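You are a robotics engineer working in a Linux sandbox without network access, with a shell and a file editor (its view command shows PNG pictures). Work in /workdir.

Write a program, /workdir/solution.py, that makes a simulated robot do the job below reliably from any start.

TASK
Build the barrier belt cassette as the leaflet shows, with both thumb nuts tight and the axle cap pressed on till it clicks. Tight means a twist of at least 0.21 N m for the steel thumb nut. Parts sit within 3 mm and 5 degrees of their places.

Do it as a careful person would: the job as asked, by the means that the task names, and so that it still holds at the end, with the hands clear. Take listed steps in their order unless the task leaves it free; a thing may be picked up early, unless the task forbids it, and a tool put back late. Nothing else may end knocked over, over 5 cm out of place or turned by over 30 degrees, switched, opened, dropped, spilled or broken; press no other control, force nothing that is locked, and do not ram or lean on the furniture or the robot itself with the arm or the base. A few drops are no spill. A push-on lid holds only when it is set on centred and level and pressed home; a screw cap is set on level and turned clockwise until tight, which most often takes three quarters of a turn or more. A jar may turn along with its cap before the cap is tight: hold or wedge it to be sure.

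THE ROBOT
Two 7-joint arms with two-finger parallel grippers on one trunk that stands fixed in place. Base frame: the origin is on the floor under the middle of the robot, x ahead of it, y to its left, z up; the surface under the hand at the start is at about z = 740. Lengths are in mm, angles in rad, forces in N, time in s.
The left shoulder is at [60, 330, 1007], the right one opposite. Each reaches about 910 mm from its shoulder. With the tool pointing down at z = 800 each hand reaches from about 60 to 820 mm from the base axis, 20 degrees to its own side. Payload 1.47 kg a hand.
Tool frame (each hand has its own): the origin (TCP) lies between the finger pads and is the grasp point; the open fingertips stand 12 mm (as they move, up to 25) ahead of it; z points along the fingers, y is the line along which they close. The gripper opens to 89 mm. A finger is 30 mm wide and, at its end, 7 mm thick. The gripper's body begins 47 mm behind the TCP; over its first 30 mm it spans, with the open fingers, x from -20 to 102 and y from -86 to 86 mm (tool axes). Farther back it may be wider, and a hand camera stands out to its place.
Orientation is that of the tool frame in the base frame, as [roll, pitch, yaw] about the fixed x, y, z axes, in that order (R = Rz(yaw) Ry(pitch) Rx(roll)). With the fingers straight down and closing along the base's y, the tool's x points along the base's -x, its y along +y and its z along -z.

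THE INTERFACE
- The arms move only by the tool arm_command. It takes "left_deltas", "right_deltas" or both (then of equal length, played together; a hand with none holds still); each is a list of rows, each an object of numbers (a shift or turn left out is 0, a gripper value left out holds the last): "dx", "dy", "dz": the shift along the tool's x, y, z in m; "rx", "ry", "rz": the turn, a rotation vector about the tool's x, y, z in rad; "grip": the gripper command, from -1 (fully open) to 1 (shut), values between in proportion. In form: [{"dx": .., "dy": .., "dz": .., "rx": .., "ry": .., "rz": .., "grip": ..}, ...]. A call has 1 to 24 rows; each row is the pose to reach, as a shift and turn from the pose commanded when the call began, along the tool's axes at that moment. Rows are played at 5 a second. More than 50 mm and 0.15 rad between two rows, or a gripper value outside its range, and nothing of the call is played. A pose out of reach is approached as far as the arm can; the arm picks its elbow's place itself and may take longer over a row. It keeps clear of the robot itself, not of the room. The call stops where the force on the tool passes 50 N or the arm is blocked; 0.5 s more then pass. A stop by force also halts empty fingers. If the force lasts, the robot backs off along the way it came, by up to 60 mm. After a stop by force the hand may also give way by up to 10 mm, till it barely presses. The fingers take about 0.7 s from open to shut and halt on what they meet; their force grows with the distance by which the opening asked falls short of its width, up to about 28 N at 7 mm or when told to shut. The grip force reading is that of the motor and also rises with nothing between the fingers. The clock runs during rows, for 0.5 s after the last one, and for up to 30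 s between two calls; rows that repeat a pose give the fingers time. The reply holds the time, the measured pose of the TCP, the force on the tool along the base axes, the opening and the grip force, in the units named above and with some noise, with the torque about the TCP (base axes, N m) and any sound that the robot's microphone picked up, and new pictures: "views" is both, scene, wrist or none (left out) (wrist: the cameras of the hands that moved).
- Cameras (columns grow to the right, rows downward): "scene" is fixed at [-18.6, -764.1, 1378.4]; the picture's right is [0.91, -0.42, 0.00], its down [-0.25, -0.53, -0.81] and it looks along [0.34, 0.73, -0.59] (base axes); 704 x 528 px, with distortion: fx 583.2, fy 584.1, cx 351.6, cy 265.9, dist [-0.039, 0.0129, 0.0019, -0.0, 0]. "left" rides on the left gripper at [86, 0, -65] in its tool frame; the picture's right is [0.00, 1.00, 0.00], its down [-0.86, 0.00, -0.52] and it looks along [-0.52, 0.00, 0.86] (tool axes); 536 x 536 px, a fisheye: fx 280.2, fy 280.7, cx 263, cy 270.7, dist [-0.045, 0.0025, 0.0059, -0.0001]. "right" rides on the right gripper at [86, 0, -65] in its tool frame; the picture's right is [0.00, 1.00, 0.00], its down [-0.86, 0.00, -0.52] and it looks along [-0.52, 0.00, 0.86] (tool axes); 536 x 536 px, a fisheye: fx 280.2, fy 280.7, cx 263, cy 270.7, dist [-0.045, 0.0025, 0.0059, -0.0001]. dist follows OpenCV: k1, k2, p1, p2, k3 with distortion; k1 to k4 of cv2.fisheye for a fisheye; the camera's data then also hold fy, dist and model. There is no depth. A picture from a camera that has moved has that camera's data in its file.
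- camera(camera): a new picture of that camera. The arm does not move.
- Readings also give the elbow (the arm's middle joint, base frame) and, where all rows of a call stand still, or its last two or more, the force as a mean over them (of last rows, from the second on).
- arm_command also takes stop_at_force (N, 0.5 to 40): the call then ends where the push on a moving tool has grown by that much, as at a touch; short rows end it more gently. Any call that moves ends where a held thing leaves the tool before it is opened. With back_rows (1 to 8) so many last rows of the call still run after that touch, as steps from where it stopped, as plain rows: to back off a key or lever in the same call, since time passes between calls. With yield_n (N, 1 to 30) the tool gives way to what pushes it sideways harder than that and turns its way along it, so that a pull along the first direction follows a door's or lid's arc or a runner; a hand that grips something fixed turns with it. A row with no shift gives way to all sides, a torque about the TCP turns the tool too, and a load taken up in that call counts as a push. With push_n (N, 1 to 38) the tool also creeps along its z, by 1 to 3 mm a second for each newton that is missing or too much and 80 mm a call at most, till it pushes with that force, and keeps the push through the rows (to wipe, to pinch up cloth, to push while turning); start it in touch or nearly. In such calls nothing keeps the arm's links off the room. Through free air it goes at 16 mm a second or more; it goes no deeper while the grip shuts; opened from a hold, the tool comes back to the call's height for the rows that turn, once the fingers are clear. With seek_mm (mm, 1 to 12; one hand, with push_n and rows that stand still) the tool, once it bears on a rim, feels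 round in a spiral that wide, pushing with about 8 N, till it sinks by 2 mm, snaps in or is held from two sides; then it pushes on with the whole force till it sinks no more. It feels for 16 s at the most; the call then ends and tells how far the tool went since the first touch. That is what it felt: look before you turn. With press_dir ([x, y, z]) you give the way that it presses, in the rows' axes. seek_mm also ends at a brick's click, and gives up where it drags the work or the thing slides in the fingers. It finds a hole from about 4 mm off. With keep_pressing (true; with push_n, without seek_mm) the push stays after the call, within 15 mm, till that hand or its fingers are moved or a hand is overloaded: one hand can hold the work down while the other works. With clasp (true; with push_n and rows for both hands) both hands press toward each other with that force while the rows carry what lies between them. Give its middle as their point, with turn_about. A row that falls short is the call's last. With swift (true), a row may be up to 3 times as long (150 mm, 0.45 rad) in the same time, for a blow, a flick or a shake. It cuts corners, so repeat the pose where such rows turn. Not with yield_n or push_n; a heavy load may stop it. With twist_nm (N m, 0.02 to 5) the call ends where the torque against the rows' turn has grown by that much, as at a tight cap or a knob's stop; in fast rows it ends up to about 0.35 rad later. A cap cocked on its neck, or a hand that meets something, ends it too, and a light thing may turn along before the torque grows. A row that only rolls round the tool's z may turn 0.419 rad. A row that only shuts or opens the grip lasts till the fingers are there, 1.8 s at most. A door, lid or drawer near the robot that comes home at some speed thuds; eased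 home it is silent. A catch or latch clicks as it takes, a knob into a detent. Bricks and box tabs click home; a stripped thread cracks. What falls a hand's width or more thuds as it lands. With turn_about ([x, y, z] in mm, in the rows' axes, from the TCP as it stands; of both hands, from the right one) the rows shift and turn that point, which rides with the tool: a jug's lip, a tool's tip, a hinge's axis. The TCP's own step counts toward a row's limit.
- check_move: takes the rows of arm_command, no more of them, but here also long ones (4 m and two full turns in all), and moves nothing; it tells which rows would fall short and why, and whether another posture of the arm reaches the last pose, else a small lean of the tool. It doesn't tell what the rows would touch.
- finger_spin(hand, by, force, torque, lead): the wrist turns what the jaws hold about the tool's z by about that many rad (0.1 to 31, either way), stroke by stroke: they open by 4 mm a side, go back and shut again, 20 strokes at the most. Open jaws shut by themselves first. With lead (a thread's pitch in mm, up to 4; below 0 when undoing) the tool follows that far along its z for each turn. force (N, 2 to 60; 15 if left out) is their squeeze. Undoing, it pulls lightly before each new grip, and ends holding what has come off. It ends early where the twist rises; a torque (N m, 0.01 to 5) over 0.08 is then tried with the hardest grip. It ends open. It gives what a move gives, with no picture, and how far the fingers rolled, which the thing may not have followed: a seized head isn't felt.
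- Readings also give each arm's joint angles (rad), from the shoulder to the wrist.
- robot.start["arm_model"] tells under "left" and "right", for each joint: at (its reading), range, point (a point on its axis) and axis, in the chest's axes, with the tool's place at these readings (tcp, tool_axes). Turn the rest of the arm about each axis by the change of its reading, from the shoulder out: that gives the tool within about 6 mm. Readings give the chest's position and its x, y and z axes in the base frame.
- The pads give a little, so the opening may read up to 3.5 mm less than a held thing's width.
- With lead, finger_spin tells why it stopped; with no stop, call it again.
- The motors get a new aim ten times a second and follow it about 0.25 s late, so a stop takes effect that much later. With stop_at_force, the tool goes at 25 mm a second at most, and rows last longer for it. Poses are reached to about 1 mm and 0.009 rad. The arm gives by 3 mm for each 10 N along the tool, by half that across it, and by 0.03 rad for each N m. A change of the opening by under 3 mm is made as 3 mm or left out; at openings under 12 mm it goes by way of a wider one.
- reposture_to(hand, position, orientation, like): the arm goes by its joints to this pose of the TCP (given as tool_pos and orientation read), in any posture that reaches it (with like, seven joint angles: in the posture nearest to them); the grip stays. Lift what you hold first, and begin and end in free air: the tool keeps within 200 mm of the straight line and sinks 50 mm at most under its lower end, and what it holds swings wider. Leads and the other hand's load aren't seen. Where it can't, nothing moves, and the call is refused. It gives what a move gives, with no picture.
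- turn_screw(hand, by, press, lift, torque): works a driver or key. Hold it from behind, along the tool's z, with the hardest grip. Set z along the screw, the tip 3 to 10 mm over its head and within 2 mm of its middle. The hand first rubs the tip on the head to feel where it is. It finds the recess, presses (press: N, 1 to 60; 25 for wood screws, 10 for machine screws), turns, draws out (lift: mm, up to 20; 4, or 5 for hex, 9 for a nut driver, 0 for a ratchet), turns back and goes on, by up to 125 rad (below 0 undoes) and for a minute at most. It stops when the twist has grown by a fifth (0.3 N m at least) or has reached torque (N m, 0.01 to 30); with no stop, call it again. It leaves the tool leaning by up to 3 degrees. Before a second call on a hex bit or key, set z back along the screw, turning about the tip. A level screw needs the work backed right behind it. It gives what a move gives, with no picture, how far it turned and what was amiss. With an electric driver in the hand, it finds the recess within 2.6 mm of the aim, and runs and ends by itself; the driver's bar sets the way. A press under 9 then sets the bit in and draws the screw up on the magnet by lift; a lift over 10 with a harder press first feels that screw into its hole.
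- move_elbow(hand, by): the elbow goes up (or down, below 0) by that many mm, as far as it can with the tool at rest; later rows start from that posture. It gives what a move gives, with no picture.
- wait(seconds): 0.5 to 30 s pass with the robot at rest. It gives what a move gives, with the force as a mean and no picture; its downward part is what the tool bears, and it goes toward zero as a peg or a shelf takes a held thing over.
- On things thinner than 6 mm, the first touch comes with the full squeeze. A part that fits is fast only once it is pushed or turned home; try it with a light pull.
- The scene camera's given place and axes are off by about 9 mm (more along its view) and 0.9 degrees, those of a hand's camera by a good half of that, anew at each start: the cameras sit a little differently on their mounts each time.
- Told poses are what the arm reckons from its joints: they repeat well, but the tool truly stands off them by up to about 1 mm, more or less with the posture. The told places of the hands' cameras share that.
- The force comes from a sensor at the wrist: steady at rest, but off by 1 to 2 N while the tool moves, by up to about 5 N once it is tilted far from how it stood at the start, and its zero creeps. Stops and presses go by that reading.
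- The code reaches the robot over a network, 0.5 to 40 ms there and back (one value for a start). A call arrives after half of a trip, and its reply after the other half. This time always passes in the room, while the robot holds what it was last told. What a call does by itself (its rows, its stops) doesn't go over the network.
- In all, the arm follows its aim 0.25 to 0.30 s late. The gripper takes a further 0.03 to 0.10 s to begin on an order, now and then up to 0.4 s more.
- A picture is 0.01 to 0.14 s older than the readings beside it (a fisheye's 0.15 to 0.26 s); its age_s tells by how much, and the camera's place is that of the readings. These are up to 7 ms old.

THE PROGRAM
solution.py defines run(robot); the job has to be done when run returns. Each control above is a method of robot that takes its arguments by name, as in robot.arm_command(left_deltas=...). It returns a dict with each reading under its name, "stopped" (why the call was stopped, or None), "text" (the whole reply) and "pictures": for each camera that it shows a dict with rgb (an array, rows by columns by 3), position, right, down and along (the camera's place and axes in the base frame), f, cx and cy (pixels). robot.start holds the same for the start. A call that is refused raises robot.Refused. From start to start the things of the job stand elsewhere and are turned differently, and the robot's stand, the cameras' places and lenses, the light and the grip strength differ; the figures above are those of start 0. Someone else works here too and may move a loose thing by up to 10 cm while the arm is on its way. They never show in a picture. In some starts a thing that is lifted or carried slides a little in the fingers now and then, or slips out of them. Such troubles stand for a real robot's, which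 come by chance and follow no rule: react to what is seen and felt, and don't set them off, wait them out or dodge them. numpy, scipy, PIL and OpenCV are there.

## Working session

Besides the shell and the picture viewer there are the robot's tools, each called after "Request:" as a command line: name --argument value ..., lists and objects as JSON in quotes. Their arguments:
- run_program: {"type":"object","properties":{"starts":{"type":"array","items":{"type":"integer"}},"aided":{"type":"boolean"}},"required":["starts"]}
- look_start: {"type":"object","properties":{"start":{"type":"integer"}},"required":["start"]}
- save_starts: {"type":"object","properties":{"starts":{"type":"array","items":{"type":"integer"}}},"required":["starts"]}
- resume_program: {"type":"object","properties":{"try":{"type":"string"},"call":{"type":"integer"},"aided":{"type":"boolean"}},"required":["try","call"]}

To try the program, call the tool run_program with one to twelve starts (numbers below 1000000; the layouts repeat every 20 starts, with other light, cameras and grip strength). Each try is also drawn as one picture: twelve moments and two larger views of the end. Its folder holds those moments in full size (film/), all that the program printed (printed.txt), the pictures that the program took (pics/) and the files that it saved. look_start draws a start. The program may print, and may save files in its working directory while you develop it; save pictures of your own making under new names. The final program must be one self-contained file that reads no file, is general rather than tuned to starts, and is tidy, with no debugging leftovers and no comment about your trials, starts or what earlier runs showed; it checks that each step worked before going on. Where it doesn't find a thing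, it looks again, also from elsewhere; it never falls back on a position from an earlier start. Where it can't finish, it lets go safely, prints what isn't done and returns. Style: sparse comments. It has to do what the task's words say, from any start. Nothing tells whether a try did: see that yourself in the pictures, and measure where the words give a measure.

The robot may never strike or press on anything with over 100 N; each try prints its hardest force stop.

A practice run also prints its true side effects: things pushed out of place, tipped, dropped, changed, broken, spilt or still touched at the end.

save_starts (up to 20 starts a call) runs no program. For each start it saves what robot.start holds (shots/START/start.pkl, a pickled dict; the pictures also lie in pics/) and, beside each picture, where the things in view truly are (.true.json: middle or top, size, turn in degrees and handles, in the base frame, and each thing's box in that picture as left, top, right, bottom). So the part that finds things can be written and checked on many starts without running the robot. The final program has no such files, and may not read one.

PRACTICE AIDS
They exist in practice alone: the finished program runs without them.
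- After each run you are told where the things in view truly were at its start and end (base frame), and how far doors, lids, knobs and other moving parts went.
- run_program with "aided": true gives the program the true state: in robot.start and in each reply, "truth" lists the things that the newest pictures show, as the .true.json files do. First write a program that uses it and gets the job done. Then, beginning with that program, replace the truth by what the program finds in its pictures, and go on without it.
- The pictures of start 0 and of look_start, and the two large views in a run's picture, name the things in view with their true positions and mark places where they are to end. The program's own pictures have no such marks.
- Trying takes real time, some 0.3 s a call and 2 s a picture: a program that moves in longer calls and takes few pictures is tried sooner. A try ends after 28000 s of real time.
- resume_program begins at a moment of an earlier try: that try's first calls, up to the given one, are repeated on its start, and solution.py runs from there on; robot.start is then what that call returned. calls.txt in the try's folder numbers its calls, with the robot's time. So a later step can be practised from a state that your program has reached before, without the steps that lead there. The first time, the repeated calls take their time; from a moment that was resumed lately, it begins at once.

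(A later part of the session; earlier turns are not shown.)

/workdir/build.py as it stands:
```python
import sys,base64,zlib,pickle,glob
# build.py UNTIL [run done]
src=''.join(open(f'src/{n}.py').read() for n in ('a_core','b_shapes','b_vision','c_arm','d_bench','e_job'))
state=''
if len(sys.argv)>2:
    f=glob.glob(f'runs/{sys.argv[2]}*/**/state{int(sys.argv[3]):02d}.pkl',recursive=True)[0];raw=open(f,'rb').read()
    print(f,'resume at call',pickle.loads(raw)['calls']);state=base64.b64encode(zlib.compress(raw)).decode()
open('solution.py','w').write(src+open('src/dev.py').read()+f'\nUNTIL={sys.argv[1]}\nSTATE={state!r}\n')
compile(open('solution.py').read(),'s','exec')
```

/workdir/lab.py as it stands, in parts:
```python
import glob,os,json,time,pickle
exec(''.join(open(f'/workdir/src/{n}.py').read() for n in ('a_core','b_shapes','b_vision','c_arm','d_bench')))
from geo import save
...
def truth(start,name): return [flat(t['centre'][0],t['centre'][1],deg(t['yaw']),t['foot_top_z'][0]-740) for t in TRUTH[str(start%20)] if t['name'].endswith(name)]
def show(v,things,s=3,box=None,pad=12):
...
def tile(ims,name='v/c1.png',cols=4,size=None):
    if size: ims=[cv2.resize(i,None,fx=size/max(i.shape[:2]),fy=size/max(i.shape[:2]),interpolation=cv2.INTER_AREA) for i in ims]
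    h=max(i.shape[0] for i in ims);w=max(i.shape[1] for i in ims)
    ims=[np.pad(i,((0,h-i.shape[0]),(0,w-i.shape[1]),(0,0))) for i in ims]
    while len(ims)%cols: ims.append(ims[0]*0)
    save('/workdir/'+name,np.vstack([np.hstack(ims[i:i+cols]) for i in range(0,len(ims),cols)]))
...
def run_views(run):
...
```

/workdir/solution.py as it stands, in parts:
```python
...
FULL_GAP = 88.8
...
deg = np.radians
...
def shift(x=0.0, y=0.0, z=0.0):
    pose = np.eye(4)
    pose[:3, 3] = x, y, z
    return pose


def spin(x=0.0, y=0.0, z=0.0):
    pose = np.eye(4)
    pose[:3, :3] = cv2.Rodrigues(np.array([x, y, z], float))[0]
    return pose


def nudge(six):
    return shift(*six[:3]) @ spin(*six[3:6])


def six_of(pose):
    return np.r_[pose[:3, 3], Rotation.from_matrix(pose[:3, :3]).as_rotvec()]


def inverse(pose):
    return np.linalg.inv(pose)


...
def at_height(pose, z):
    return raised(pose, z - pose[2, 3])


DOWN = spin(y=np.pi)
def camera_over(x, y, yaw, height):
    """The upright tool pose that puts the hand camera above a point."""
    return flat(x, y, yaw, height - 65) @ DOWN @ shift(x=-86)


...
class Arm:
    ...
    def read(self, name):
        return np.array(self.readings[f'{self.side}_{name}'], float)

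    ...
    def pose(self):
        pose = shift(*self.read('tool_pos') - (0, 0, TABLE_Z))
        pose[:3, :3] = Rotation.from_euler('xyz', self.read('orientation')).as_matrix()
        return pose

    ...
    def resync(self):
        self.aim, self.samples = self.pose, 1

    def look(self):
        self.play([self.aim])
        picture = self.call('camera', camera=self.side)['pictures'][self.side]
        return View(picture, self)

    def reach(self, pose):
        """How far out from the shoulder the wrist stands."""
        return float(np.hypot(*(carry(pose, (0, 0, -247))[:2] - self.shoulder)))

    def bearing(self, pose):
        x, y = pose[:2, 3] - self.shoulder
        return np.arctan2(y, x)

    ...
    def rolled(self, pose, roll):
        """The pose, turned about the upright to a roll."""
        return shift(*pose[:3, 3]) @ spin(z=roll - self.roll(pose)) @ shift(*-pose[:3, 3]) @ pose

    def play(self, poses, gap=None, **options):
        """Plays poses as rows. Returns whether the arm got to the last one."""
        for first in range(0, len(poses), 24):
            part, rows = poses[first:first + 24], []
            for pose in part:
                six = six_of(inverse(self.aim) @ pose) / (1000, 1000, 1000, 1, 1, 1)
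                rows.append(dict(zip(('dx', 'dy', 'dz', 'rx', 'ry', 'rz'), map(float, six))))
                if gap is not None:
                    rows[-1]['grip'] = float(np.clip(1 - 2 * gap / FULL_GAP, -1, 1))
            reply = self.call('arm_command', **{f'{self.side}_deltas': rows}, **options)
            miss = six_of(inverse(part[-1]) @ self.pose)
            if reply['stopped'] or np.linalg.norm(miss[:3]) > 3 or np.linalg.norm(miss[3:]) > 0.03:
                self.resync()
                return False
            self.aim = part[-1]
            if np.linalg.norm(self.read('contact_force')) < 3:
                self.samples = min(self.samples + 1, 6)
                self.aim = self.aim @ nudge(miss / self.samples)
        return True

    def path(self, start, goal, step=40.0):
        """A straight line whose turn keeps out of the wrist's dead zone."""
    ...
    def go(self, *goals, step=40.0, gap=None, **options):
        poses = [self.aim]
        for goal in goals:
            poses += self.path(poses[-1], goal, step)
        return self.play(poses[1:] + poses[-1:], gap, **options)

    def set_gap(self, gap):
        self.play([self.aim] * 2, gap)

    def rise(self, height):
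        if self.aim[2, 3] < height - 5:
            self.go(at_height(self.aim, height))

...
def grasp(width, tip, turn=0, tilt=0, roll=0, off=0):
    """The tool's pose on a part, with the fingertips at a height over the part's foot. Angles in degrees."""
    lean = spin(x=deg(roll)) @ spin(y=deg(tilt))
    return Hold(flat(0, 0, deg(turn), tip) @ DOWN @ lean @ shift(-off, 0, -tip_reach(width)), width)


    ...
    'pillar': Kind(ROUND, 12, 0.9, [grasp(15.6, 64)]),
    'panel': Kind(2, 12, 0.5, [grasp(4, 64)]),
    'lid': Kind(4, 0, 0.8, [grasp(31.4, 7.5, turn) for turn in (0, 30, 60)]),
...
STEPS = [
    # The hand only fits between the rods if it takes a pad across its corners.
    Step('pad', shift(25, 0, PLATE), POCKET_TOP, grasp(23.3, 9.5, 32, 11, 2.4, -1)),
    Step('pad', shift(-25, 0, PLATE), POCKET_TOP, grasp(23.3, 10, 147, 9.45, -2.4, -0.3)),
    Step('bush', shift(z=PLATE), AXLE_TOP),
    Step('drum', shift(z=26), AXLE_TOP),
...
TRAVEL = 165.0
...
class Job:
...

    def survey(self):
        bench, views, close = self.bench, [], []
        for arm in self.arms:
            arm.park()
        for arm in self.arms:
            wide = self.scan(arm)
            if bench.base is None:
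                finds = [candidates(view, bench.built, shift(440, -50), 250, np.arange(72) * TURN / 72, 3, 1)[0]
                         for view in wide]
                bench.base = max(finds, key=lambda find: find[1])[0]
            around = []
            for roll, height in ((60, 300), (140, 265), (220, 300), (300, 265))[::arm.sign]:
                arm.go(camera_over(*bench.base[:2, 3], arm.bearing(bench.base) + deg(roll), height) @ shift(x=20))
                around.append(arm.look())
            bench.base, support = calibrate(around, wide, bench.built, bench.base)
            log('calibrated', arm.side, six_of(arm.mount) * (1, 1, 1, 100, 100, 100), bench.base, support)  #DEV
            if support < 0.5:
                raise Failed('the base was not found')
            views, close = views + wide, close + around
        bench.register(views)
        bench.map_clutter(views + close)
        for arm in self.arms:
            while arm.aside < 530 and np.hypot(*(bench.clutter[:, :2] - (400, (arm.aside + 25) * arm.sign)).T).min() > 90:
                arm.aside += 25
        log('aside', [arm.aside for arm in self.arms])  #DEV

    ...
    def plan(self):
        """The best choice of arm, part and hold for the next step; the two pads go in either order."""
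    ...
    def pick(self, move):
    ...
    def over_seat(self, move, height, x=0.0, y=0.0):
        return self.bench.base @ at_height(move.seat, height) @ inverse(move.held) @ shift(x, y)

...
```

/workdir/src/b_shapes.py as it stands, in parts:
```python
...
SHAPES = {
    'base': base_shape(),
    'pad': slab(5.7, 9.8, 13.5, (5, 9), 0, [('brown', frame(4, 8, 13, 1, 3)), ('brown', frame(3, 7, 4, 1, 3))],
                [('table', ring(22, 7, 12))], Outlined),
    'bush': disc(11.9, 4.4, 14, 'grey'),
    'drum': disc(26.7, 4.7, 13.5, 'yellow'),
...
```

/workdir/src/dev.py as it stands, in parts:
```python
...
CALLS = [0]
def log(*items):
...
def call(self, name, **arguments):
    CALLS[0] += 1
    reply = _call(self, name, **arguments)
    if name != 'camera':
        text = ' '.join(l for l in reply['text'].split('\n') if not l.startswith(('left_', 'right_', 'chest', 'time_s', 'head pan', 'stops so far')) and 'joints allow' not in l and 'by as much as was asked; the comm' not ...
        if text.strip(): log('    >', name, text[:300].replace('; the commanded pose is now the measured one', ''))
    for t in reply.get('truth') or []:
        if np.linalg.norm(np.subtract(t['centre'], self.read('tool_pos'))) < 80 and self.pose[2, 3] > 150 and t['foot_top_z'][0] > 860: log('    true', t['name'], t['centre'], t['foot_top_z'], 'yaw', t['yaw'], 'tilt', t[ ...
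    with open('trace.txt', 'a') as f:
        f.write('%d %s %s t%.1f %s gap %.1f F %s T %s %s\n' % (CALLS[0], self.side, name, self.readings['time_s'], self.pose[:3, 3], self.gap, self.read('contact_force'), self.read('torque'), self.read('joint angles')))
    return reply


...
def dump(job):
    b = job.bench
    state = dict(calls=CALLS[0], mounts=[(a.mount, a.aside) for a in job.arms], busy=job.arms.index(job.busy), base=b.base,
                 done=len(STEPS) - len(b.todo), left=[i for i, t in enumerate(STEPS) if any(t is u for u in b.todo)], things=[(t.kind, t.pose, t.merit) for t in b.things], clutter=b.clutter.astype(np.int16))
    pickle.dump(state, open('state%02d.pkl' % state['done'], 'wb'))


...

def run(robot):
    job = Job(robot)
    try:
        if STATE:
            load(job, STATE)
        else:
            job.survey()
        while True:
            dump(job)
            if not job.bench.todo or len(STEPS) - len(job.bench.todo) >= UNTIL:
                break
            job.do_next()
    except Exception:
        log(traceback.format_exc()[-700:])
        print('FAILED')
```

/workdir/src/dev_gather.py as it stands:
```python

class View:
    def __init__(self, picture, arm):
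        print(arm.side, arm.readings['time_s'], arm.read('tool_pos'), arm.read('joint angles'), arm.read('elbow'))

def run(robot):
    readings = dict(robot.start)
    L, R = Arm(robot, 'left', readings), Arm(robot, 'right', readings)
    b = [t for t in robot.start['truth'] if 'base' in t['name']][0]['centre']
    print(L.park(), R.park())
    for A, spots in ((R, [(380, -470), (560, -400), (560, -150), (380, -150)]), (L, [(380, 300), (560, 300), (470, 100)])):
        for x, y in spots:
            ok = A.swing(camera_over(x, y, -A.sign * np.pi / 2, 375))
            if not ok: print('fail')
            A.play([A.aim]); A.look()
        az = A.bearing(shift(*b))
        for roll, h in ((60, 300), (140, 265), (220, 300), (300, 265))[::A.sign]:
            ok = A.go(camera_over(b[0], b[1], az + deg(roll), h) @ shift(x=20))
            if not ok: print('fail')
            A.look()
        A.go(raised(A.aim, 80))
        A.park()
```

```bash
cd /workdir && ./lg 019_start11 170 | grep -v "  base (\|  seat \[" | tail -32; for s in 24 44 12 18 19 9 11; do echo S$s; ./lg 019_start$s | grep "TROUBLE\|trouble\|heard\|left the\|reach\|meet" | cut -c1-130; done
```

```text
[384]     true wall panel [429.0, -39.0, 952.0] [906.0, 998.0] yaw -50.00 tilt 0
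[385]   held [ 0.06 -0.18 -0.03 -0.    0.34 -0.06] [0.88]
[385]   free [ 0.35 -0.19 -0.49 -0.    0.32 -0.06] [0.88] foot (429.1 -38.3 165.9 @129.7)
[386]     true wall panel [515.0, -82.0, 928.0] [881.0, 974.0] yaw -60.00 tilt 0
[390]   enter 0 0 True 17.57 [-1.59 -1.27 -1.68] [0.19 0.03 0.05]
[392]   lowered False 15.06 10.00 [-0.06 -0.5  -1.4 ]
[392]   trouble it sticks on the way down (515.0 -80.1 103.2 @120.2) 4.00 [-0.06 -0.5  -1.4 ]
[395]     true wall panel [515.0, -81.0, 915.0] [868.0, 961.0] yaw -60.00 tilt 0
[396]     true wall panel [515.0, -80.0, 948.0] [902.0, 995.0] yaw -60.00 tilt 0
[397]     true wall panel [430.0, -38.0, 948.0] [902.0, 995.0] yaw -50.00 tilt 0
[398]     true wall panel [429.0, -38.0, 948.0] [902.0, 995.0] yaw -50.00 tilt 0
[399]   held [ 1.77 -0.2  -0.   -0.01 -0.26 -0.03] [0.88]
[399]   free [ 0.82 -0.13  1.74  0.03  0.1  -0.07] [0.88] foot (429.3 -37.4 164.3 @129.8)
[400]     true wall panel [514.0, -81.0, 927.0] [880.0, 973.0] yaw -60.00 tilt 0
[404]   enter 0 0 True 16.57 [ 0.54 -1.31 -0.4 ] [ 0.07 -0.05  0.03]
[406]   lowered False 14.97 10.00 [ 0.49 -1.45 -1.3 ]
[406]   trouble it sticks on the way down (515.0 -79.7 103.0 @120.0) 4.00 [ 0.49 -1.45 -1.3 ]
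[409]     true wall panel [514.0, -81.0, 915.0] [869.0, 961.0] yaw -60.00 tilt 0
[410]     true wall panel [515.0, -80.0, 948.0] [902.0, 994.0] yaw -60.00 tilt 0
[411]     true wall panel [429.0, -39.0, 948.0] [902.0, 994.0] yaw -50.00 tilt 0
[413]   held [-0.15  0.22 -0.02 -0.03 -0.03 -0.04] [0.85]
[413]   free [-1.09  0.24  1.71 -0.    0.37 -0.04] [0.88] foot (429.9 -38.9 164.0 @129.6)
[414]     true wall panel [514.0, -81.0, 927.0] [881.0, 973.0] yaw -60.00 tilt 0
[418]   enter 0 0 True 17.63 [ 0.23 -0.79 -0.6 ] [-0.01  0.08  0.  ]
[420]   lowered False 15.03 10.00 [ 0.38 -0.25 -1.7 ]
[420]   trouble it sticks on the way down (514.4 -79.6 103.0 @120.2) 4.00 [ 0.38 -0.25 -1.7 ]
[423]     true wall panel [514.0, -80.0, 918.0] [872.0, 965.0] yaw -60.00 tilt 0
[424]     true wall panel [515.0, -80.0, 948.0] [902.0, 995.0] yaw -60.00 tilt 0
[424]   TROUBLE it does not go in (514.7 -79.5 253.0 @120.2) 4.00 [ 0.6 -0.2  0.7]
[425]     true wall panel [515.0, -80.0, 948.0] [902.0, 994.0] yaw -60.00 tilt 0
[426] Traceback (most recent call last):
<run_path>.Failed: it does not go in
S24
[390]   trouble it sticks on the way down (354.0 93.9 102.6 @-178.1) 4.00 [-0.07 -0.9  -1.  ]
S44
S12
[91]   TROUBLE it is no longer there (482.8 -126.3 53.2 @-36.6) 32.90 [-0.4  0.6  0. ]
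[283]   TROUBLE the hand caught on the cassette (447.8 -19.7 179.8 @-166.6) 30.00 [-0.3  0.1 -0.1]
[289]     > arm_command right hand out of reach, approached as far as the arm can: row 10 (row 10: the arm is stretched; short by 
S18
[476]   TROUBLE the hand caught on the cassette (523.9 0.7 180.0 @172.5) 10.00 [ 0.2  0.2 -0.2]
[491]   TROUBLE it is no longer there (470.9 -190.0 143.3 @7.8) 14.80 [-0.1  0.4 -0.1]
[506]   TROUBLE it is no longer there (467.0 -190.1 143.1 @8.0) 14.00 [ 0.1  0.3 -0.2]
[521]   TROUBLE it is no longer there (466.6 -190.5 142.8 @8.1) 14.40 [ 0.   0.4 -0.1]
[537]   TROUBLE it is no longer there (505.9 -182.9 142.6 @-171.8) 14.00 [ 0.2 -0.2  0.1]
[543]     > arm_command left hand out of reach, approached as far as the arm can: row 1 (row 1: the arm is stretched; short by 10.
S19
[122]   TROUBLE it is no longer there (547.5 -329.3 53.2 @60.1) 33.90 [0.  0.3 0.3]
[243]     > arm_command stopped in row 5 (right hand): the held thing left the tool
[243]   TROUBLE it did not come up (503.4 -162.8 221.0 @90.0) 0.00 [ 0.6 -0.4  0. ]
[364]     > arm_command heard: thud stopped in row 16 (left hand): the held thing left the tool
[364]   trouble it did not get to the cassette (366.6 -18.2 253.6 @142.1) 0.00 [-0.55  0.43 -0.7 ]
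[366]   TROUBLE it did not get to the cassette (366.5 -18.4 253.5 @142.0) 0.00 [-0.6 -0.2  1. ]
[390]   trouble the way down is blocked (503.3 -2.2 226.2 @178.5) 15.10 [-0.4   0.21 -0.4 ]
[398]   trouble the way down is blocked (504.2 -3.0 226.8 @178.1) 15.10 [-0.61 -0.28 -0.6 ]
[406]   trouble the way down is blocked (505.5 -4.4 226.6 @178.0) 15.10 [-0.89  0.23 -0.9 ]
[409]   TROUBLE it does not go in (505.4 -4.3 254.6 @178.0) 15.10 [-0.1 -0.4  0.1]
S9
[443]   trouble it sticks on the way down (522.8 -60.5 105.8 @178.2) 4.00 [ 1.72  0.44 -1.5 ]
[461]   trouble it sticks on the way down (522.6 -61.7 105.6 @178.0) 4.00 [ 1.73 -1.96  0.12]
[470]   trouble the way down is blocked (520.9 -60.5 123.7 @178.0) 4.00 [ 0.22  0.59 -0.5 ]
[474]   TROUBLE it does not go in (521.4 -61.6 252.7 @178.0) 4.00 [ 0.4 -1.  -0.6]
S11
[392]   trouble it sticks on the way down (515.0 -80.1 103.2 @120.2) 4.00 [-0.06 -0.5  -1.4 ]
[406]   trouble it sticks on the way down (515.0 -79.7 103.0 @120.0) 4.00 [ 0.49 -1.45 -1.3 ]
[420]   trouble it sticks on the way down (514.4 -79.6 103.0 @120.2) 4.00 [ 0.38 -0.25 -1.7 ]
[424]   TROUBLE it does not go in (514.7 -79.5 253.0 @120.2) 4.00 [ 0.6 -0.2  0.7]
```

```bash
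cd /workdir && cat > slides.py <<'E'
import re,sys,glob,numpy as np
np.set_printoptions(precision=1,suppress=True)
for d in sorted(glob.glob('runs/'+sys.argv[1])):
    T={}
    for l in open(d+'/trace.txt'):
        m=re.match(r'(\d+) \w+ (\w+) t(\S+) \[(.*?)\] gap (\S+)',l);T[int(m[1])]=(np.array(m[4].split(),float),float(m[3]),float(m[5]))
    prev=None;out=[]
    for l in open(d+'/log.txt'):
        if 'gripped' in l: prev=None;g=T[int(l[1:l.index(']')])]
        if 'left the tool' in l:
            c=int(l[1:l.index(']')]);out.append('DROP [%d] after %.1f s at z %.0f, moved %.0f'%(c,T[c][1]-g[1],T[c][0][2],np.hypot(*(T[c][0]-g[0])[:2])))
        m=re.match(r'\[(\d+)\]     true (.*?) \[(.*?)\] .* yaw (\S+) tilt (\d+)',l)
        if m and T[int(m[1])][2]>1:
            c=int(m[1]);p=np.array(m[3].split(','),float)-(0,0,740)-T[c][0];cur=np.array([np.hypot(*p[:2]),p[2],float(m[5])])
            if prev is not None and prev[0]==m[2] and np.abs(cur-prev[1]).max()>1.9: out.append('[%d] %s %s after %.1f s'%(c,m[2][-6:],cur-prev[1],T[c][1]-g[1]))
            prev=m[2],cur
    print(d[5:],'; '.join(out))
E
python3 slides.py '019*'; sed -n 281,284p runs/019_start12/trace.txt | cut -c1-150;  sed -n 474,477p runs/019_start18/trace.txt | cut -c1-150; sed -n 383,388p runs/019_start11/trace.txt | cut -c1-150
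```

```text
019_start11 [386]  panel [-0.3 -2.2  0. ] after 7.5 s
019_start12 
019_start16 
019_start18 
019_start19 DROP [243] after 2.8 s at z 221, moved 0; DROP [364] after 6.9 s at z 254, moved 148
019_start24 
019_start4 DROP [96] after 3.1 s at z 200, moved 0; [120] ke pad [ 0.   0.1 -4. ] after 10.8 s; DROP [189] after 81.7 s at z 54, moved 284
019_start44 
019_start7 DROP [69] after 11.6 s at z 86, moved 284
019_start9 [465]  panel [ 0.3 -6.4  1. ] after 55.8 s
281 right arm_command t468.2 [448.3 -19.  117.1] gap 23.2 F [-0.9 -0.3  4.9] T [-0.02  0.    0.  ] [ 0.79  0.23 -0.12  2.09  0.04  0.82  0.41]
282 right arm_command t469.7 [448.2 -19.1 117.1] gap 30.0 F [-0.5  0.2  0.1] T [-0.02 -0.08  0.  ] [ 0.79  0.23 -0.12  2.09  0.04  0.83  0.42]
283 right arm_command t473.3 [447.8 -19.7 179.8] gap 30.0 F [-0.3  0.1 -0.1] T [ 0.   -0.05  0.  ] [ 0.79  0.14 -0.11  2.01  0.02  0.99  0.43]
284 right arm_command t474.1 [447.7 -19.8 179.6] gap 30.0 F [-0.3  0.   0. ] T [ 0.01 -0.06 -0.01] [ 0.79  0.14 -0.11  2.01  0.02  0.99  0.43]
474 right arm_command t751.0 [524.3   1.3 101.5] gap 4.0 F [-1.3  0.1  4.2] T [-0.2   0.04 -0.12] [ 0.48  0.48  0.15  1.78 -0.09  0.9   0.81]
475 right arm_command t752.6 [524.3   1.2 101.6] gap 10.0 F [0.  0.6 0.2] T [-0.09  0.    0.01] [ 0.48  0.48  0.15  1.78 -0.09  0.9   0.81]
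476 right arm_command t756.7 [523.9   0.7 180. ] gap 10.0 F [ 0.2  0.2 -0.2] T [-0.04  0.03  0.01] [ 0.48  0.38  0.16  1.69 -0.07  1.09  0.8 ]
477 right arm_command t757.5 [524.    0.7 180. ] gap 10.0 F [ 0.2  0.1 -0.2] T [-0.02  0.03  0.01] [ 0.48  0.38  0.16  1.69 -0.07  1.09  0.8 ]
383 right arm_command t633.9 [429.6 -38.8 254.6] gap 4.0 F [ 0.2 -0.7  0.4] T [ 0.12  0.03 -0.01] [ 0.41 -0.01  0.26  1.98  0.    1.18  1.55]
384 right arm_command t634.6 [429.6 -38.8 254.5] gap 4.0 F [ 0.4 -0.6  0.4] T [ 0.09  0.06 -0.01] [ 0.41 -0.01  0.26  1.98  0.    1.18  1.55]
385 right camera t634.6 [429.6 -38.8 254.5] gap 4.0 F [ 0.4 -0.6  0.4] T [ 0.09  0.06 -0.01] [ 0.41 -0.01  0.26  1.98  0.    1.18  1.55]
386 right arm_command t636.3 [514.7 -81.9 232.7] gap 4.0 F [ 0.1 -0.3  0.6] T [0.05 0.02 0.  ] [ 0.33  0.16  0.18  1.83 -0.03  1.15  1.57]
387 right arm_command t641.6 [515.2 -81.2 116.2] gap 4.0 F [ 0.2 -0.6  0.3] T [ 0.09  0.03 -0.01] [ 0.34  0.3   0.17  2.   -0.06  0.84  1.59]
388 right arm_command t642.4 [515.4 -81.1 116.5] gap 4.0 F [ 0.1 -0.4  0.7] T [ 0.06  0.01 -0.01] [ 0.34  0.3   0.17  2.   -0.06  0.84  1.59]
```

```bash
cd /workdir && ./lg 019_start18 150 | grep -v "  base (\|  seat \[\|true" | sed -n '/^\[476\]/,/^\[506\]/p'; cat > t22.py <<'E'
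from lab import *
V=run_views('019_start18');print([c for c in V if c>480])
T=truth(18,'wall panel')[0]
ims=[show(V[c],[(SHAPES['panel'],T)],3,pad=40) for c in (488,491,499,534)]
tile(ims,cols=4)
E
python3 t22.py
```

```text
[476]   TROUBLE the hand caught on the cassette (523.9 0.7 180.0 @172.5) 10.00 [ 0.2  0.2 -0.2]
[484]   looked over [('panel', array([ 489., -185.]), 1.9)]
[484]   rating 83.29 clearance 34.80
[484] 14 panel [52.3  0. ] right (489.2 -185.3 12.0 @7.9) rolls [349. 137.] 764.20
[488]   follow (470.9 -190.2 12.0 @8.1) 0.50 0.69
[491]   follow (456.0 -193.0 12.0 @9.0) 0.39 0.67
[491]   TROUBLE it is no longer there (470.9 -190.0 143.3 @7.8) 14.80 [-0.1  0.4 -0.1]
[499]   looked over [('panel', array([ 486., -186.]), 2.0)]
[499]   rating 83.26 clearance 34.00
[499] 14 panel [52.3  0. ] right (486.2 -185.9 12.0 @8.0) rolls [349. 137.] 789.00
[503]   follow (466.6 -190.5 12.0 @7.9) 0.56 0.76
[506]   follow (454.1 -193.0 12.0 @8.9) 0.40 0.67
[484, 488, 491, 493, 499, 503, 506, 508, 514, 518, 521, 523, 529, 534, 537, 539, 546]
```

View /workdir/v/c1.png

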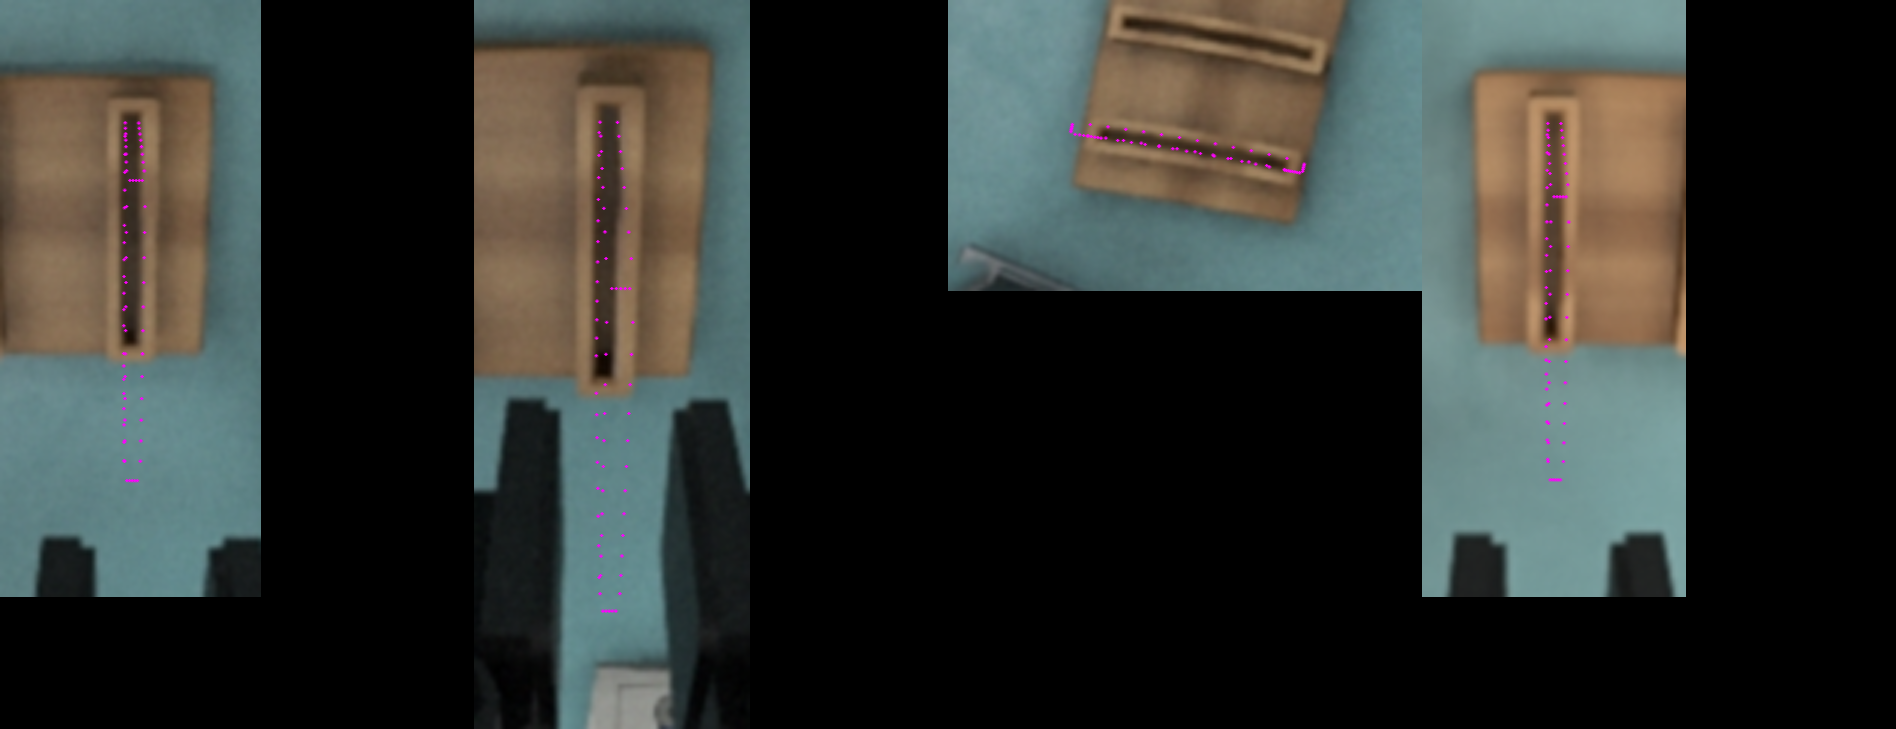

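```bash
cd /workdir && cat > ed.py <<'E'
def sub(f,a,b):
    f='/workdir/src/'+f+'.py';s=open(f).read(); assert s.count(a)==1,(f,a,s.count(a)); open(f,'w').write(s.replace(a,b))
def between(f,a,b,new):
    f='/workdir/src/'+f+'.py';s=open(f).read(); assert s.count(a)==1,(f,a,s.count(a)); i=s.index(a);j=s.index(b,i) if b else len(s); open(f,'w').write(s[:i]+new+s[j:])
E
python3 - <<'E'
from ed import *
sub('d_bench',"grasp(4, 64)","grasp(4, 71)")
between('c_arm',"            miss = six_of(inverse(part[-1]) @ self.pose)","        return True\n\n    def path",'''            miss = six_of(inverse(part[-1]) @ self.pose)
            if reply['stopped'] or 'now the measured one' in reply['text']:
                self.resync()
            else:
                self.aim = part[-1]
                if np.linalg.norm(self.read('contact_force')) < 3:
                    self.samples = min(self.samples + 1, 6)
                    self.aim = self.aim @ nudge(miss / self.samples)
            if reply['stopped'] or np.linalg.norm(miss[:3]) > 6 or np.linalg.norm(miss[3:]) > 0.06:
                return False
''')
between('e_job',"            around = []\n","            bench.base, support = calibrate",'''            around = self.orbit(arm, bench.base)
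''')
sub('e_job',"    def survey(self):",'''    def orbit(self, arm, centre, height=300):
        """Views of a place from all round."""
        views = []
        for roll, lower in ((60, 0), (140, 35), (220, 0), (300, 35))[::arm.sign]:
            arm.go(camera_over(*centre[:2, 3], arm.bearing(centre) + deg(roll), height - lower) @ shift(x=20))
            views.append(arm.look())
        return views

    def vantage(self, arm, pose):
        """The place nearest to a pose over which an arm can turn its hand freely."""
        tall = self.bench.clutter[self.bench.clutter[:, 2] > 170, :2]
        for share in np.linspace(0, 1, 16):
            spot = shift(*pose[:2, 3] * (1 - share) + share * np.array([400, 150 * arm.sign]))
            if 230 < arm.reach(spot @ DOWN) < 600 and np.hypot(*(tall - spot[:2, 3]).T).min() > 125:
                break
        return spot

    def survey(self):''')
s=open('src/dev.py').read()
s=s.replace("    if name != 'camera':\n","""    import re
    with open('texts.txt', 'a') as f:
        f.write(''.join(re.sub(r'-?[0-9.]+', '#', l)[:200] + '\\n' for l in reply['text'].split('\\n') if not l.startswith(('left_', 'right_', 'chest', 'time_s', 'head pan')) and name != 'camera'))
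    if name == 'camera' and reply.get('truth'):
        with open('truth.txt', 'a') as f:
            f.write(repr((CALLS[0], reply['truth'])) + '\\n')
    if name != 'camera':
""")
open('src/dev.py','w').write(s)
open('src/dev_gather.py','w').write('''

def run(robot):
    job = Job(robot)
    job.survey()
    bench = job.bench
    rng = np.random.default_rng(int(robot.start['left_tool_pos'][0] * 10))
    cases = []
    for kind in rng.permutation(['pad', 'bush', 'roller', 'pillar', 'panel', 'nut', 'cap', 'spool']):
        try:
            step = [s for s in STEPS if s.kind == kind][0]
            bench.todo = [step]
            move = job.plan()
            arm = move.arm
            job.pick(move)
            start = arm.aim
            goal = job.over_seat(move, TRAVEL)
            share = rng.choice([0, 0.25, 0.5, 0.7, 0.9])
            spot = start.copy()
            spot[:2, 3] += share * (goal - start)[:2, 3]
            arm.go(spot @ spin(y=rng.choice([0.03, -0.1, 0.5, -0.5])))
            arm.set_gap(move.hold.width + 8)
            bench.things.remove(move.thing)
            arm.set_gap(FULL_GAP)
            arm.go(at_height(spot, 260))
            first = CALLS[0]
            job.orbit(arm, job.vantage(arm, spot), 330)
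            cases.append(dict(kind=str(kind), calls=(first, CALLS[0]), spot=spot, base=bench.base, things=[(t.kind, t.pose) for t in bench.things], clutter=bench.clutter.astype(np.int16)))
            pickle.dump(cases, open('cases.pkl', 'wb'))
            arm.go(arm.rolled(arm.aim, np.pi))
        except Exception:
            log(traceback.format_exc()[-300:])
            job.busy.set_gap(50)
            job.busy.rise(260)
''')
E
python3 build.py 19 && cat src/dev_gather.py >> solution.py
```

```text
(no output)
```

Request:
run_program --starts '[0,1,2,5,6,8,13,15]' --aided true

```text
start 0: the program ran to its end; ended at 454 s after 283 calls; force stops 0; side effects: none; picture: runs/020_start0/film.png
truly, at the start (base frame, mm): cassette base middle [385.0, 31.0, 809.0], turned 91.0 degrees; nylon bush middle [538.0, -150.0, 747.0], turned 128.0 degrees; nylon bush middle [516.0, 63.0, 747.0], turned 29.0 degrees; spring drum middle [519.0, -84.0, 747.0], turned 174.0 degrees; red belt spool middle [249.0, -76.0, 765.0], turned -55.0 degrees; brake pad middle [316.0, -426.0, 747.0], turned 177.0 degrees; brake pad middle [464.0, -430.0, 747.0], turned -71.0 degrees; corner pillar middle [293.0, 305.0, 799.0], turned -112.0 degrees; corner pillar middle [272.0, 254.0, 799.0], turned -112.0 degrees; corner pillar middle [348.0, 282.0, 799.0], turned -112.0 degrees; corner pillar middle [328.0, 231.0, 799.0], turned -112.0 degrees; belt roller middle [252.0, 203.0, 796.0], turned -112.0 degrees; belt roller middle [307.0, 180.0, 796.0], turned -112.0 degrees; wall panel middle [437.0, -256.0, 798.0], turned 1.0 degrees; wall panel middle [437.0, -306.0, 798.0], turned 1.0 degrees; wall panel middle [438.0, -356.0, 798.0], turned 1.0 degrees
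truly, at the end (base frame, mm): cassette base middle [385.0, 31.0, 809.0], turned 91.0 degrees; nylon bush middle [536.0, -161.0, 747.0], turned 139.0 degrees; nylon bush middle [494.0, -12.0, 747.0], turned 79.0 degrees; spring drum middle [519.0, -84.0, 747.0], turned 174.0 degrees; red belt spool middle [294.0, -33.0, 768.0], turned -72.0 degrees; brake pad middle [339.0, -54.0, 747.0], turned -72.0 degrees; brake pad middle [464.0, -430.0, 747.0], turned -71.0 degrees; corner pillar middle [293.0, 304.0, 799.0], turned -112.0 degrees; corner pillar middle [273.0, 254.0, 799.0], turned -112.0 degrees; corner pillar middle [416.0, 313.0, 747.0], turned -21.0 degrees; corner pillar middle [328.0, 231.0, 799.0], turned -112.0 degrees; belt roller middle [252.0, 203.0, 796.0], turned -112.0 degrees; belt roller middle [307.0, 180.0, 796.0], turned -125.0 degrees; wall panel middle [437.0, -256.0, 798.0], turned 1.0 degrees; wall panel middle [437.0, -306.0, 798.0], turned 1.0 degrees; wall panel middle [544.0, -199.0, 750.0], turned 96.0 degrees

start 1: the program ran to its end; ended at 421 s after 267 calls; force stops 0; side effects: none; picture: runs/020_start1/film.png
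truly, at the start (base frame, mm): cassette base middle [504.0, 40.0, 809.0], turned -166.0 degrees; nylon bush middle [239.0, -336.0, 747.0], turned 25.0 degrees; nylon bush middle [509.0, -246.0, 747.0], turned -115.0 degrees; spring drum middle [251.0, -124.0, 747.0], turned -134.0 degrees; red belt spool middle [356.0, 46.0, 765.0], turned 117.0 degrees; brake pad middle [308.0, -381.0, 747.0], turned -19.0 degrees; brake pad middle [549.0, -134.0, 747.0], turned -134.0 degrees; corner pillar middle [270.0, 281.0, 799.0], turned -104.0 degrees; corner pillar middle [256.0, 227.0, 799.0], turned -104.0 degrees; corner pillar middle [328.0, 266.0, 799.0], turned -104.0 degrees; corner pillar middle [315.0, 213.0, 799.0], turned -104.0 degrees; belt roller middle [243.0, 174.0, 796.0], turned -104.0 degrees; belt roller middle [301.0, 159.0, 796.0], turned -104.0 degrees; wall panel middle [378.0, -137.0, 798.0], turned 7.0 degrees; wall panel middle [385.0, -187.0, 798.0], turned 7.0 degrees; wall panel middle [391.0, -237.0, 798.0], turned 7.0 degrees
truly, at the end (base frame, mm):

start 2: the program ran to its end; ended at 403 s after 243 calls; force stops 0; side effects: none; picture: runs/020_start2/film.png
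truly, at the start (base frame, mm): cassette base middle [343.0, -160.0, 809.0], turned -63.0 degrees; nylon bush middle [337.0, -546.0, 747.0], turned -72.0 degrees; nylon bush middle [315.0, -468.0, 747.0], turned 20.0 degrees; spring drum middle [271.0, -351.0, 747.0], turned -9.0 degrees; red belt spool middle [498.0, -280.0, 765.0], turned -58.0 degrees; brake pad middle [310.0, -286.0, 747.0], turned -53.0 degrees; brake pad middle [477.0, -195.0, 747.0], turned 93.0 degrees; corner pillar middle [243.0, 101.0, 799.0], turned -94.0 degrees; corner pillar middle [240.0, 46.0, 799.0], turned -94.0 degrees; corner pillar middle [303.0, 97.0, 799.0], turned -94.0 degrees; corner pillar middle [300.0, 42.0, 799.0], turned -94.0 degrees; belt roller middle [236.0, -9.0, 796.0], turned -94.0 degrees; belt roller middle [296.0, -12.0, 796.0], turned -94.0 degrees; wall panel middle [439.0, -443.0, 798.0], turned 14.0 degrees; wall panel middle [450.0, -491.0, 798.0], turned 14.0 degrees; wall panel middle [462.0, -540.0, 798.0], turned 14.0 degrees
truly, at the end (base frame, mm): cassette base middle [343.0, -160.0, 809.0], turned -63.0 degrees; nylon bush middle [312.0, -187.0, 763.0], turned -65.0 degrees; nylon bush middle [315.0, -468.0, 747.0], turned 20.0 degrees; spring drum middle [271.0, -351.0, 747.0], turned -9.0 degrees; red belt spool middle [359.0, -195.0, 790.0], turned -157.0 degrees; brake pad middle [310.0, -286.0, 747.0], turned -53.0 degrees; brake pad middle [266.0, -260.0, 747.0], turned 79.0 degrees; corner pillar middle [243.0, 101.0, 799.0], turned -94.0 degrees; corner pillar middle [240.0, 46.0, 799.0], turned -94.0 degrees; corner pillar middle [303.0, 97.0, 799.0], turned -94.0 degrees; corner pillar middle [300.0, 42.0, 799.0], turned -94.0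 degrees; belt roller middle [236.0, -9.0, 796.0], turned -94.0 degrees; belt roller middle [298.0, -139.0, 796.0], turned -85.0 degrees; wall panel middle [439.0, -443.0, 798.0], turned 14.0 degrees; wall panel middle [450.0, -491.0, 798.0], turned 14.0 degrees; wall panel middle [203.0, -190.0, 777.0], turned -173.0 degrees

start 5: the program ran to its end; ended at 442 s after 283 calls; force stops 0; side effects: bc bush0 on the floor; picture: runs/020_start5/film.png
truly, at the start (base frame, mm): cassette base middle [362.0, -212.0, 809.0], turned 83.0 degrees; nylon bush middle [301.0, 9.0, 747.0], turned -150.0 degrees; nylon bush middle [528.0, -132.0, 747.0], turned -76.0 degrees; spring drum middle [570.0, -37.0, 747.0], turned -104.0 degrees; red belt spool middle [442.0, -28.0, 765.0], turned 160.0 degrees; brake pad middle [335.0, -359.0, 747.0], turned -108.0 degrees; brake pad middle [640.0, -294.0, 747.0], turned 15.0 degrees; corner pillar middle [370.0, 252.0, 799.0], turned -82.0 degrees; corner pillar middle [378.0, 198.0, 799.0], turned -82.0 degrees; corner pillar middle [429.0, 261.0, 799.0], turned -82.0 degrees; corner pillar middle [437.0, 206.0, 799.0], turned -82.0 degrees; belt roller middle [386.0, 143.0, 796.0], turned -82.0 degrees; belt roller middle [445.0, 152.0, 796.0], turned -82.0 degrees; wall panel middle [504.0, -252.0, 798.0], turned 12.0 degrees; wall panel middle [515.0, -301.0, 798.0], turned 12.0 degrees; wall panel middle [525.0, -350.0, 798.0], turned 12.0 degrees
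truly, at the end (base frame, mm): cassette base middle [362.0, -212.0, 809.0], turned 83.0 degrees; nylon bush middle [528.0, -132.0, 747.0], turned -76.0 degrees; spring drum middle [570.0, -37.0, 747.0], turned -104.0 degrees; red belt spool middle [411.0, -123.0, 765.0], turned 157.0 degrees; brake pad middle [254.0, -329.0, 747.0], turned 82.0 degrees; brake pad middle [640.0, -294.0, 747.0], turned 15.0 degrees; corner pillar middle [487.0, 279.0, 754.0], turned 141.0 degrees; corner pillar middle [437.0, 206.0, 799.0], turned -82.0 degrees; belt roller middle [355.0, -183.0, 768.0], turned 37.0 degrees; belt roller middle [445.0, 152.0, 796.0], turned -82.0 degrees; wall panel middle [504.0, -252.0, 798.0], turned 12.0 degrees; wall panel middle [515.0, -300.0, 798.0], turned 12.0 degrees; wall panel middle [525.0, -350.0, 798.0], turned 12.0 degrees; cassette lid middle [579.0, 102.0, 750.0], turned 167.0 degrees; steel thumb nut middle [418.0, -144.0, 805.0], turned -154.0 degrees; axle cap middle [334.0, -245.0, 763.0], turned 75.0 degrees

start 6: the program ran to its end; ended at 452 s after 283 calls; force stops 0; side effects: none; picture: runs/020_start6/film.png
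truly, at the start (base frame, mm): cassette base middle [302.0, -49.0, 809.0], turned 173.0 degrees; nylon bush middle [518.0, 26.0, 747.0], turned 48.0 degrees; nylon bush middle [607.0, -410.0, 747.0], turned 102.0 degrees; spring drum middle [357.0, -288.0, 747.0], turned -10.0 degrees; red belt spool middle [541.0, -149.0, 765.0], turned 8.0 degrees; brake pad middle [414.0, -86.0, 747.0], turned -106.0 degrees; brake pad middle [422.0, -177.0, 747.0], turned -157.0 degrees; corner pillar middle [261.0, 240.0, 799.0], turned -101.0 degrees; corner pillar middle [250.0, 186.0, 799.0], turned -101.0 degrees; corner pillar middle [320.0, 228.0, 799.0], turned -101.0 degrees; corner pillar middle [309.0, 174.0, 799.0], turned -101.0 degrees; belt roller middle [240.0, 132.0, 796.0], turned -101.0 degrees; belt roller middle [299.0, 120.0, 796.0], turned -101.0 degrees; wall panel middle [455.0, -300.0, 798.0], turned 0.0 degrees; wall panel middle [455.0, -350.0, 798.0], turned 0.0 degrees; wall panel middle [455.0, -400.0, 798.0], turned 0.0 degrees
truly, at the end (base frame, mm): cassette base middle [302.0, -49.0, 809.0], turned 173.0 degrees; nylon bush middle [465.0, -2.0, 747.0], turned 66.0 degrees; nylon bush middle [607.0, -410.0, 747.0], turned 102.0 degrees; spring drum middle [357.0, -288.0, 747.0], turned -10.0 degrees; red belt spool middle [534.0, -134.0, 765.0], turned 8.0 degrees; brake pad middle [414.0, -86.0, 747.0], turned -106.0 degrees; brake pad middle [387.0, -208.0, 746.0], turned -55.0 degrees; corner pillar middle [261.0, 240.0, 799.0], turned -101.0 degrees; corner pillar middle [250.0, 186.0, 799.0], turned -101.0 degrees; corner pillar middle [320.0, 228.0, 799.0], turned -87.0 degrees; corner pillar middle [309.0, 175.0, 799.0], turned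 -101.0 degrees; belt roller middle [240.0, 132.0, 796.0], turned -101.0 degrees; belt roller middle [375.0, 120.0, 751.0], turned 124.0 degrees; wall panel middle [455.0, -300.0, 798.0], turned 0.0 degrees; wall panel middle [455.0, -350.0, 798.0], turned 0.0 degrees; wall panel middle [214.0, -133.0, 748.0], turned 80.0 degrees

start 8: the program ran to its end; ended at 412 s after 262 calls; force stops 0; side effects: none; picture: runs/020_start8/film.png
truly, at the start (base frame, mm): cassette base middle [498.0, 49.0, 809.0], turned 82.0 degrees; nylon bush middle [364.0, -366.0, 747.0], turned 142.0 degrees; nylon bush middle [619.0, -64.0, 747.0], turned -178.0 degrees; spring drum middle [622.0, 63.0, 747.0], turned -67.0 degrees; red belt spool middle [570.0, -159.0, 765.0], turned 111.0 degrees; brake pad middle [343.0, -15.0, 747.0], turned 159.0 degrees; brake pad middle [405.0, -221.0, 747.0], turned -72.0 degrees; corner pillar middle [406.0, 313.0, 799.0], turned -82.0 degrees; corner pillar middle [413.0, 259.0, 799.0], turned -82.0 degrees; corner pillar middle [465.0, 322.0, 799.0], turned -82.0 degrees; corner pillar middle [473.0, 267.0, 799.0], turned -82.0 degrees; belt roller middle [421.0, 204.0, 796.0], turned -82.0 degrees; belt roller middle [480.0, 213.0, 796.0], turned -82.0 degrees; wall panel middle [556.0, -284.0, 798.0], turned 15.0 degrees; wall panel middle [569.0, -333.0, 798.0], turned 15.0 degrees; wall panel middle [582.0, -381.0, 798.0], turned 15.0 degrees
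truly, at the end (base frame, mm): cassette base middle [498.0, 49.0, 809.0], turned 82.0 degrees; nylon bush middle [364.0, -366.0, 747.0], turned 142.0 degrees; nylon bush middle [593.0, 8.0, 747.0], turned 172.0 degrees; spring drum middle [622.0, 63.0, 747.0], turned -67.0 degrees; red belt spool middle [424.0, -247.0, 767.0], turned -111.0 degrees; brake pad middle [343.0, -15.0, 747.0], turned 159.0 degrees; brake pad middle [384.0, -261.0, 747.0], turned -137.0 degrees; corner pillar middle [406.0, 313.0, 799.0], turned -82.0 degrees; corner pillar middle [413.0, 259.0, 799.0], turned -82.0 degrees; corner pillar middle [465.0, 322.0, 799.0], turned -82.0 degrees; corner pillar middle [461.0, 128.0, 787.0], turned -100.0 degrees; belt roller middle [486.0, 127.0, 784.0], turned -84.0 degrees; belt roller middle [480.0, 213.0, 796.0], turned -82.0 degrees; wall panel middle [645.0, 7.0, 752.0], turned -87.0 degrees; wall panel middle [569.0, -332.0, 798.0], turned 15.0 degrees; wall panel middle [582.0, -381.0, 798.0], turned 15.0 degrees

start 13: the program ran to its end; ended at 410 s after 263 calls; force stops 0; side effects: bc pad0 on the floor; picture: runs/020_start13/film.png
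truly, at the start (base frame, mm): cassette base middle [413.0, -92.0, 809.0], turned 117.0 degrees; nylon bush middle [608.0, -113.0, 747.0], turned 178.0 degrees; nylon bush middle [537.0, 16.0, 747.0], turned -150.0 degrees; spring drum middle [396.0, -342.0, 747.0], turned -41.0 degrees; red belt spool middle [600.0, -201.0, 765.0], turned -67.0 degrees; brake pad middle [322.0, -223.0, 747.0], turned -14.0 degrees; brake pad middle [388.0, -203.0, 747.0], turned 52.0 degrees; corner pillar middle [363.0, 263.0, 799.0], turned -95.0 degrees; corner pillar middle [358.0, 208.0, 799.0], turned -95.0 degrees; corner pillar middle [423.0, 257.0, 799.0], turned -95.0 degrees; corner pillar middle [417.0, 202.0, 799.0], turned -95.0 degrees; belt roller middle [352.0, 153.0, 796.0], turned -95.0 degrees; belt roller middle [412.0, 148.0, 796.0], turned -95.0 degrees; wall panel middle [518.0, -350.0, 798.0], turned 4.0 degrees; wall panel middle [521.0, -400.0, 798.0], turned 4.0 degrees; wall panel middle [525.0, -450.0, 798.0], turned 4.0 degrees
truly, at the end (base frame, mm): cassette base middle [413.0, -92.0, 809.0], turned 117.0 degrees; nylon bush middle [429.0, -43.0, 759.0], turned 134.0 degrees; nylon bush middle [545.0, 23.0, 747.0], turned -151.0 degrees; spring drum middle [396.0, -342.0, 747.0], turned -41.0 degrees; red belt spool middle [542.0, -192.0, 765.0], turned 157.0 degrees; brake pad middle [388.0, -203.0, 747.0], turned 52.0 degrees; corner pillar middle [363.0, 263.0, 799.0], turned -95.0 degrees; corner pillar middle [358.0, 208.0, 799.0], turned -95.0 degrees; corner pillar middle [423.0, 257.0, 799.0], turned -95.0 degrees; corner pillar middle [419.0, 28.0, 747.0], turned -66.0 degrees; belt roller middle [510.0, -12.0, 748.0], turned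 -70.0 degrees; belt roller middle [412.0, 148.0, 796.0], turned -95.0 degrees; wall panel middle [624.0, -290.0, 777.0], turned 93.0 degrees; wall panel middle [521.0, -400.0, 798.0], turned 4.0 degrees; wall panel middle [525.0, -450.0, 798.0], turned 4.0 degrees; cassette lid middle [594.0, 167.0, 750.0], turned 6.0 degrees

start 15: the program ran to its end; ended at 427 s after 265 calls; force stops 0; side effects: none; picture: runs/020_start15/film.png
truly, at the start (base frame, mm): cassette base middle [483.0, -117.0, 809.0], turned 91.0 degrees; nylon bush middle [431.0, -230.0, 747.0], turned 7.0 degrees; nylon bush middle [337.0, -80.0, 747.0], turned 129.0 degrees; spring drum middle [438.0, -361.0, 747.0], turned -73.0 degrees; red belt spool middle [593.0, -195.0, 765.0], turned -170.0 degrees; brake pad middle [719.0, -379.0, 747.0], turned 153.0 degrees; brake pad middle [345.0, -359.0, 747.0], turned 32.0 degrees; corner pillar middle [358.0, 221.0, 799.0], turned -101.0 degrees; corner pillar middle [348.0, 167.0, 799.0], turned -101.0 degrees; corner pillar middle [417.0, 210.0, 799.0], turned -101.0 degrees; corner pillar middle [407.0, 156.0, 799.0], turned -101.0 degrees; belt roller middle [338.0, 113.0, 796.0], turned -101.0 degrees; belt roller middle [397.0, 102.0, 796.0], turned -101.0 degrees; wall panel middle [555.0, -284.0, 798.0], turned 0.0 degrees; wall panel middle [555.0, -334.0, 798.0], turned 0.0 degrees; wall panel middle [555.0, -384.0, 798.0], turned 0.0 degrees
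truly, at the end (base frame, mm):
```

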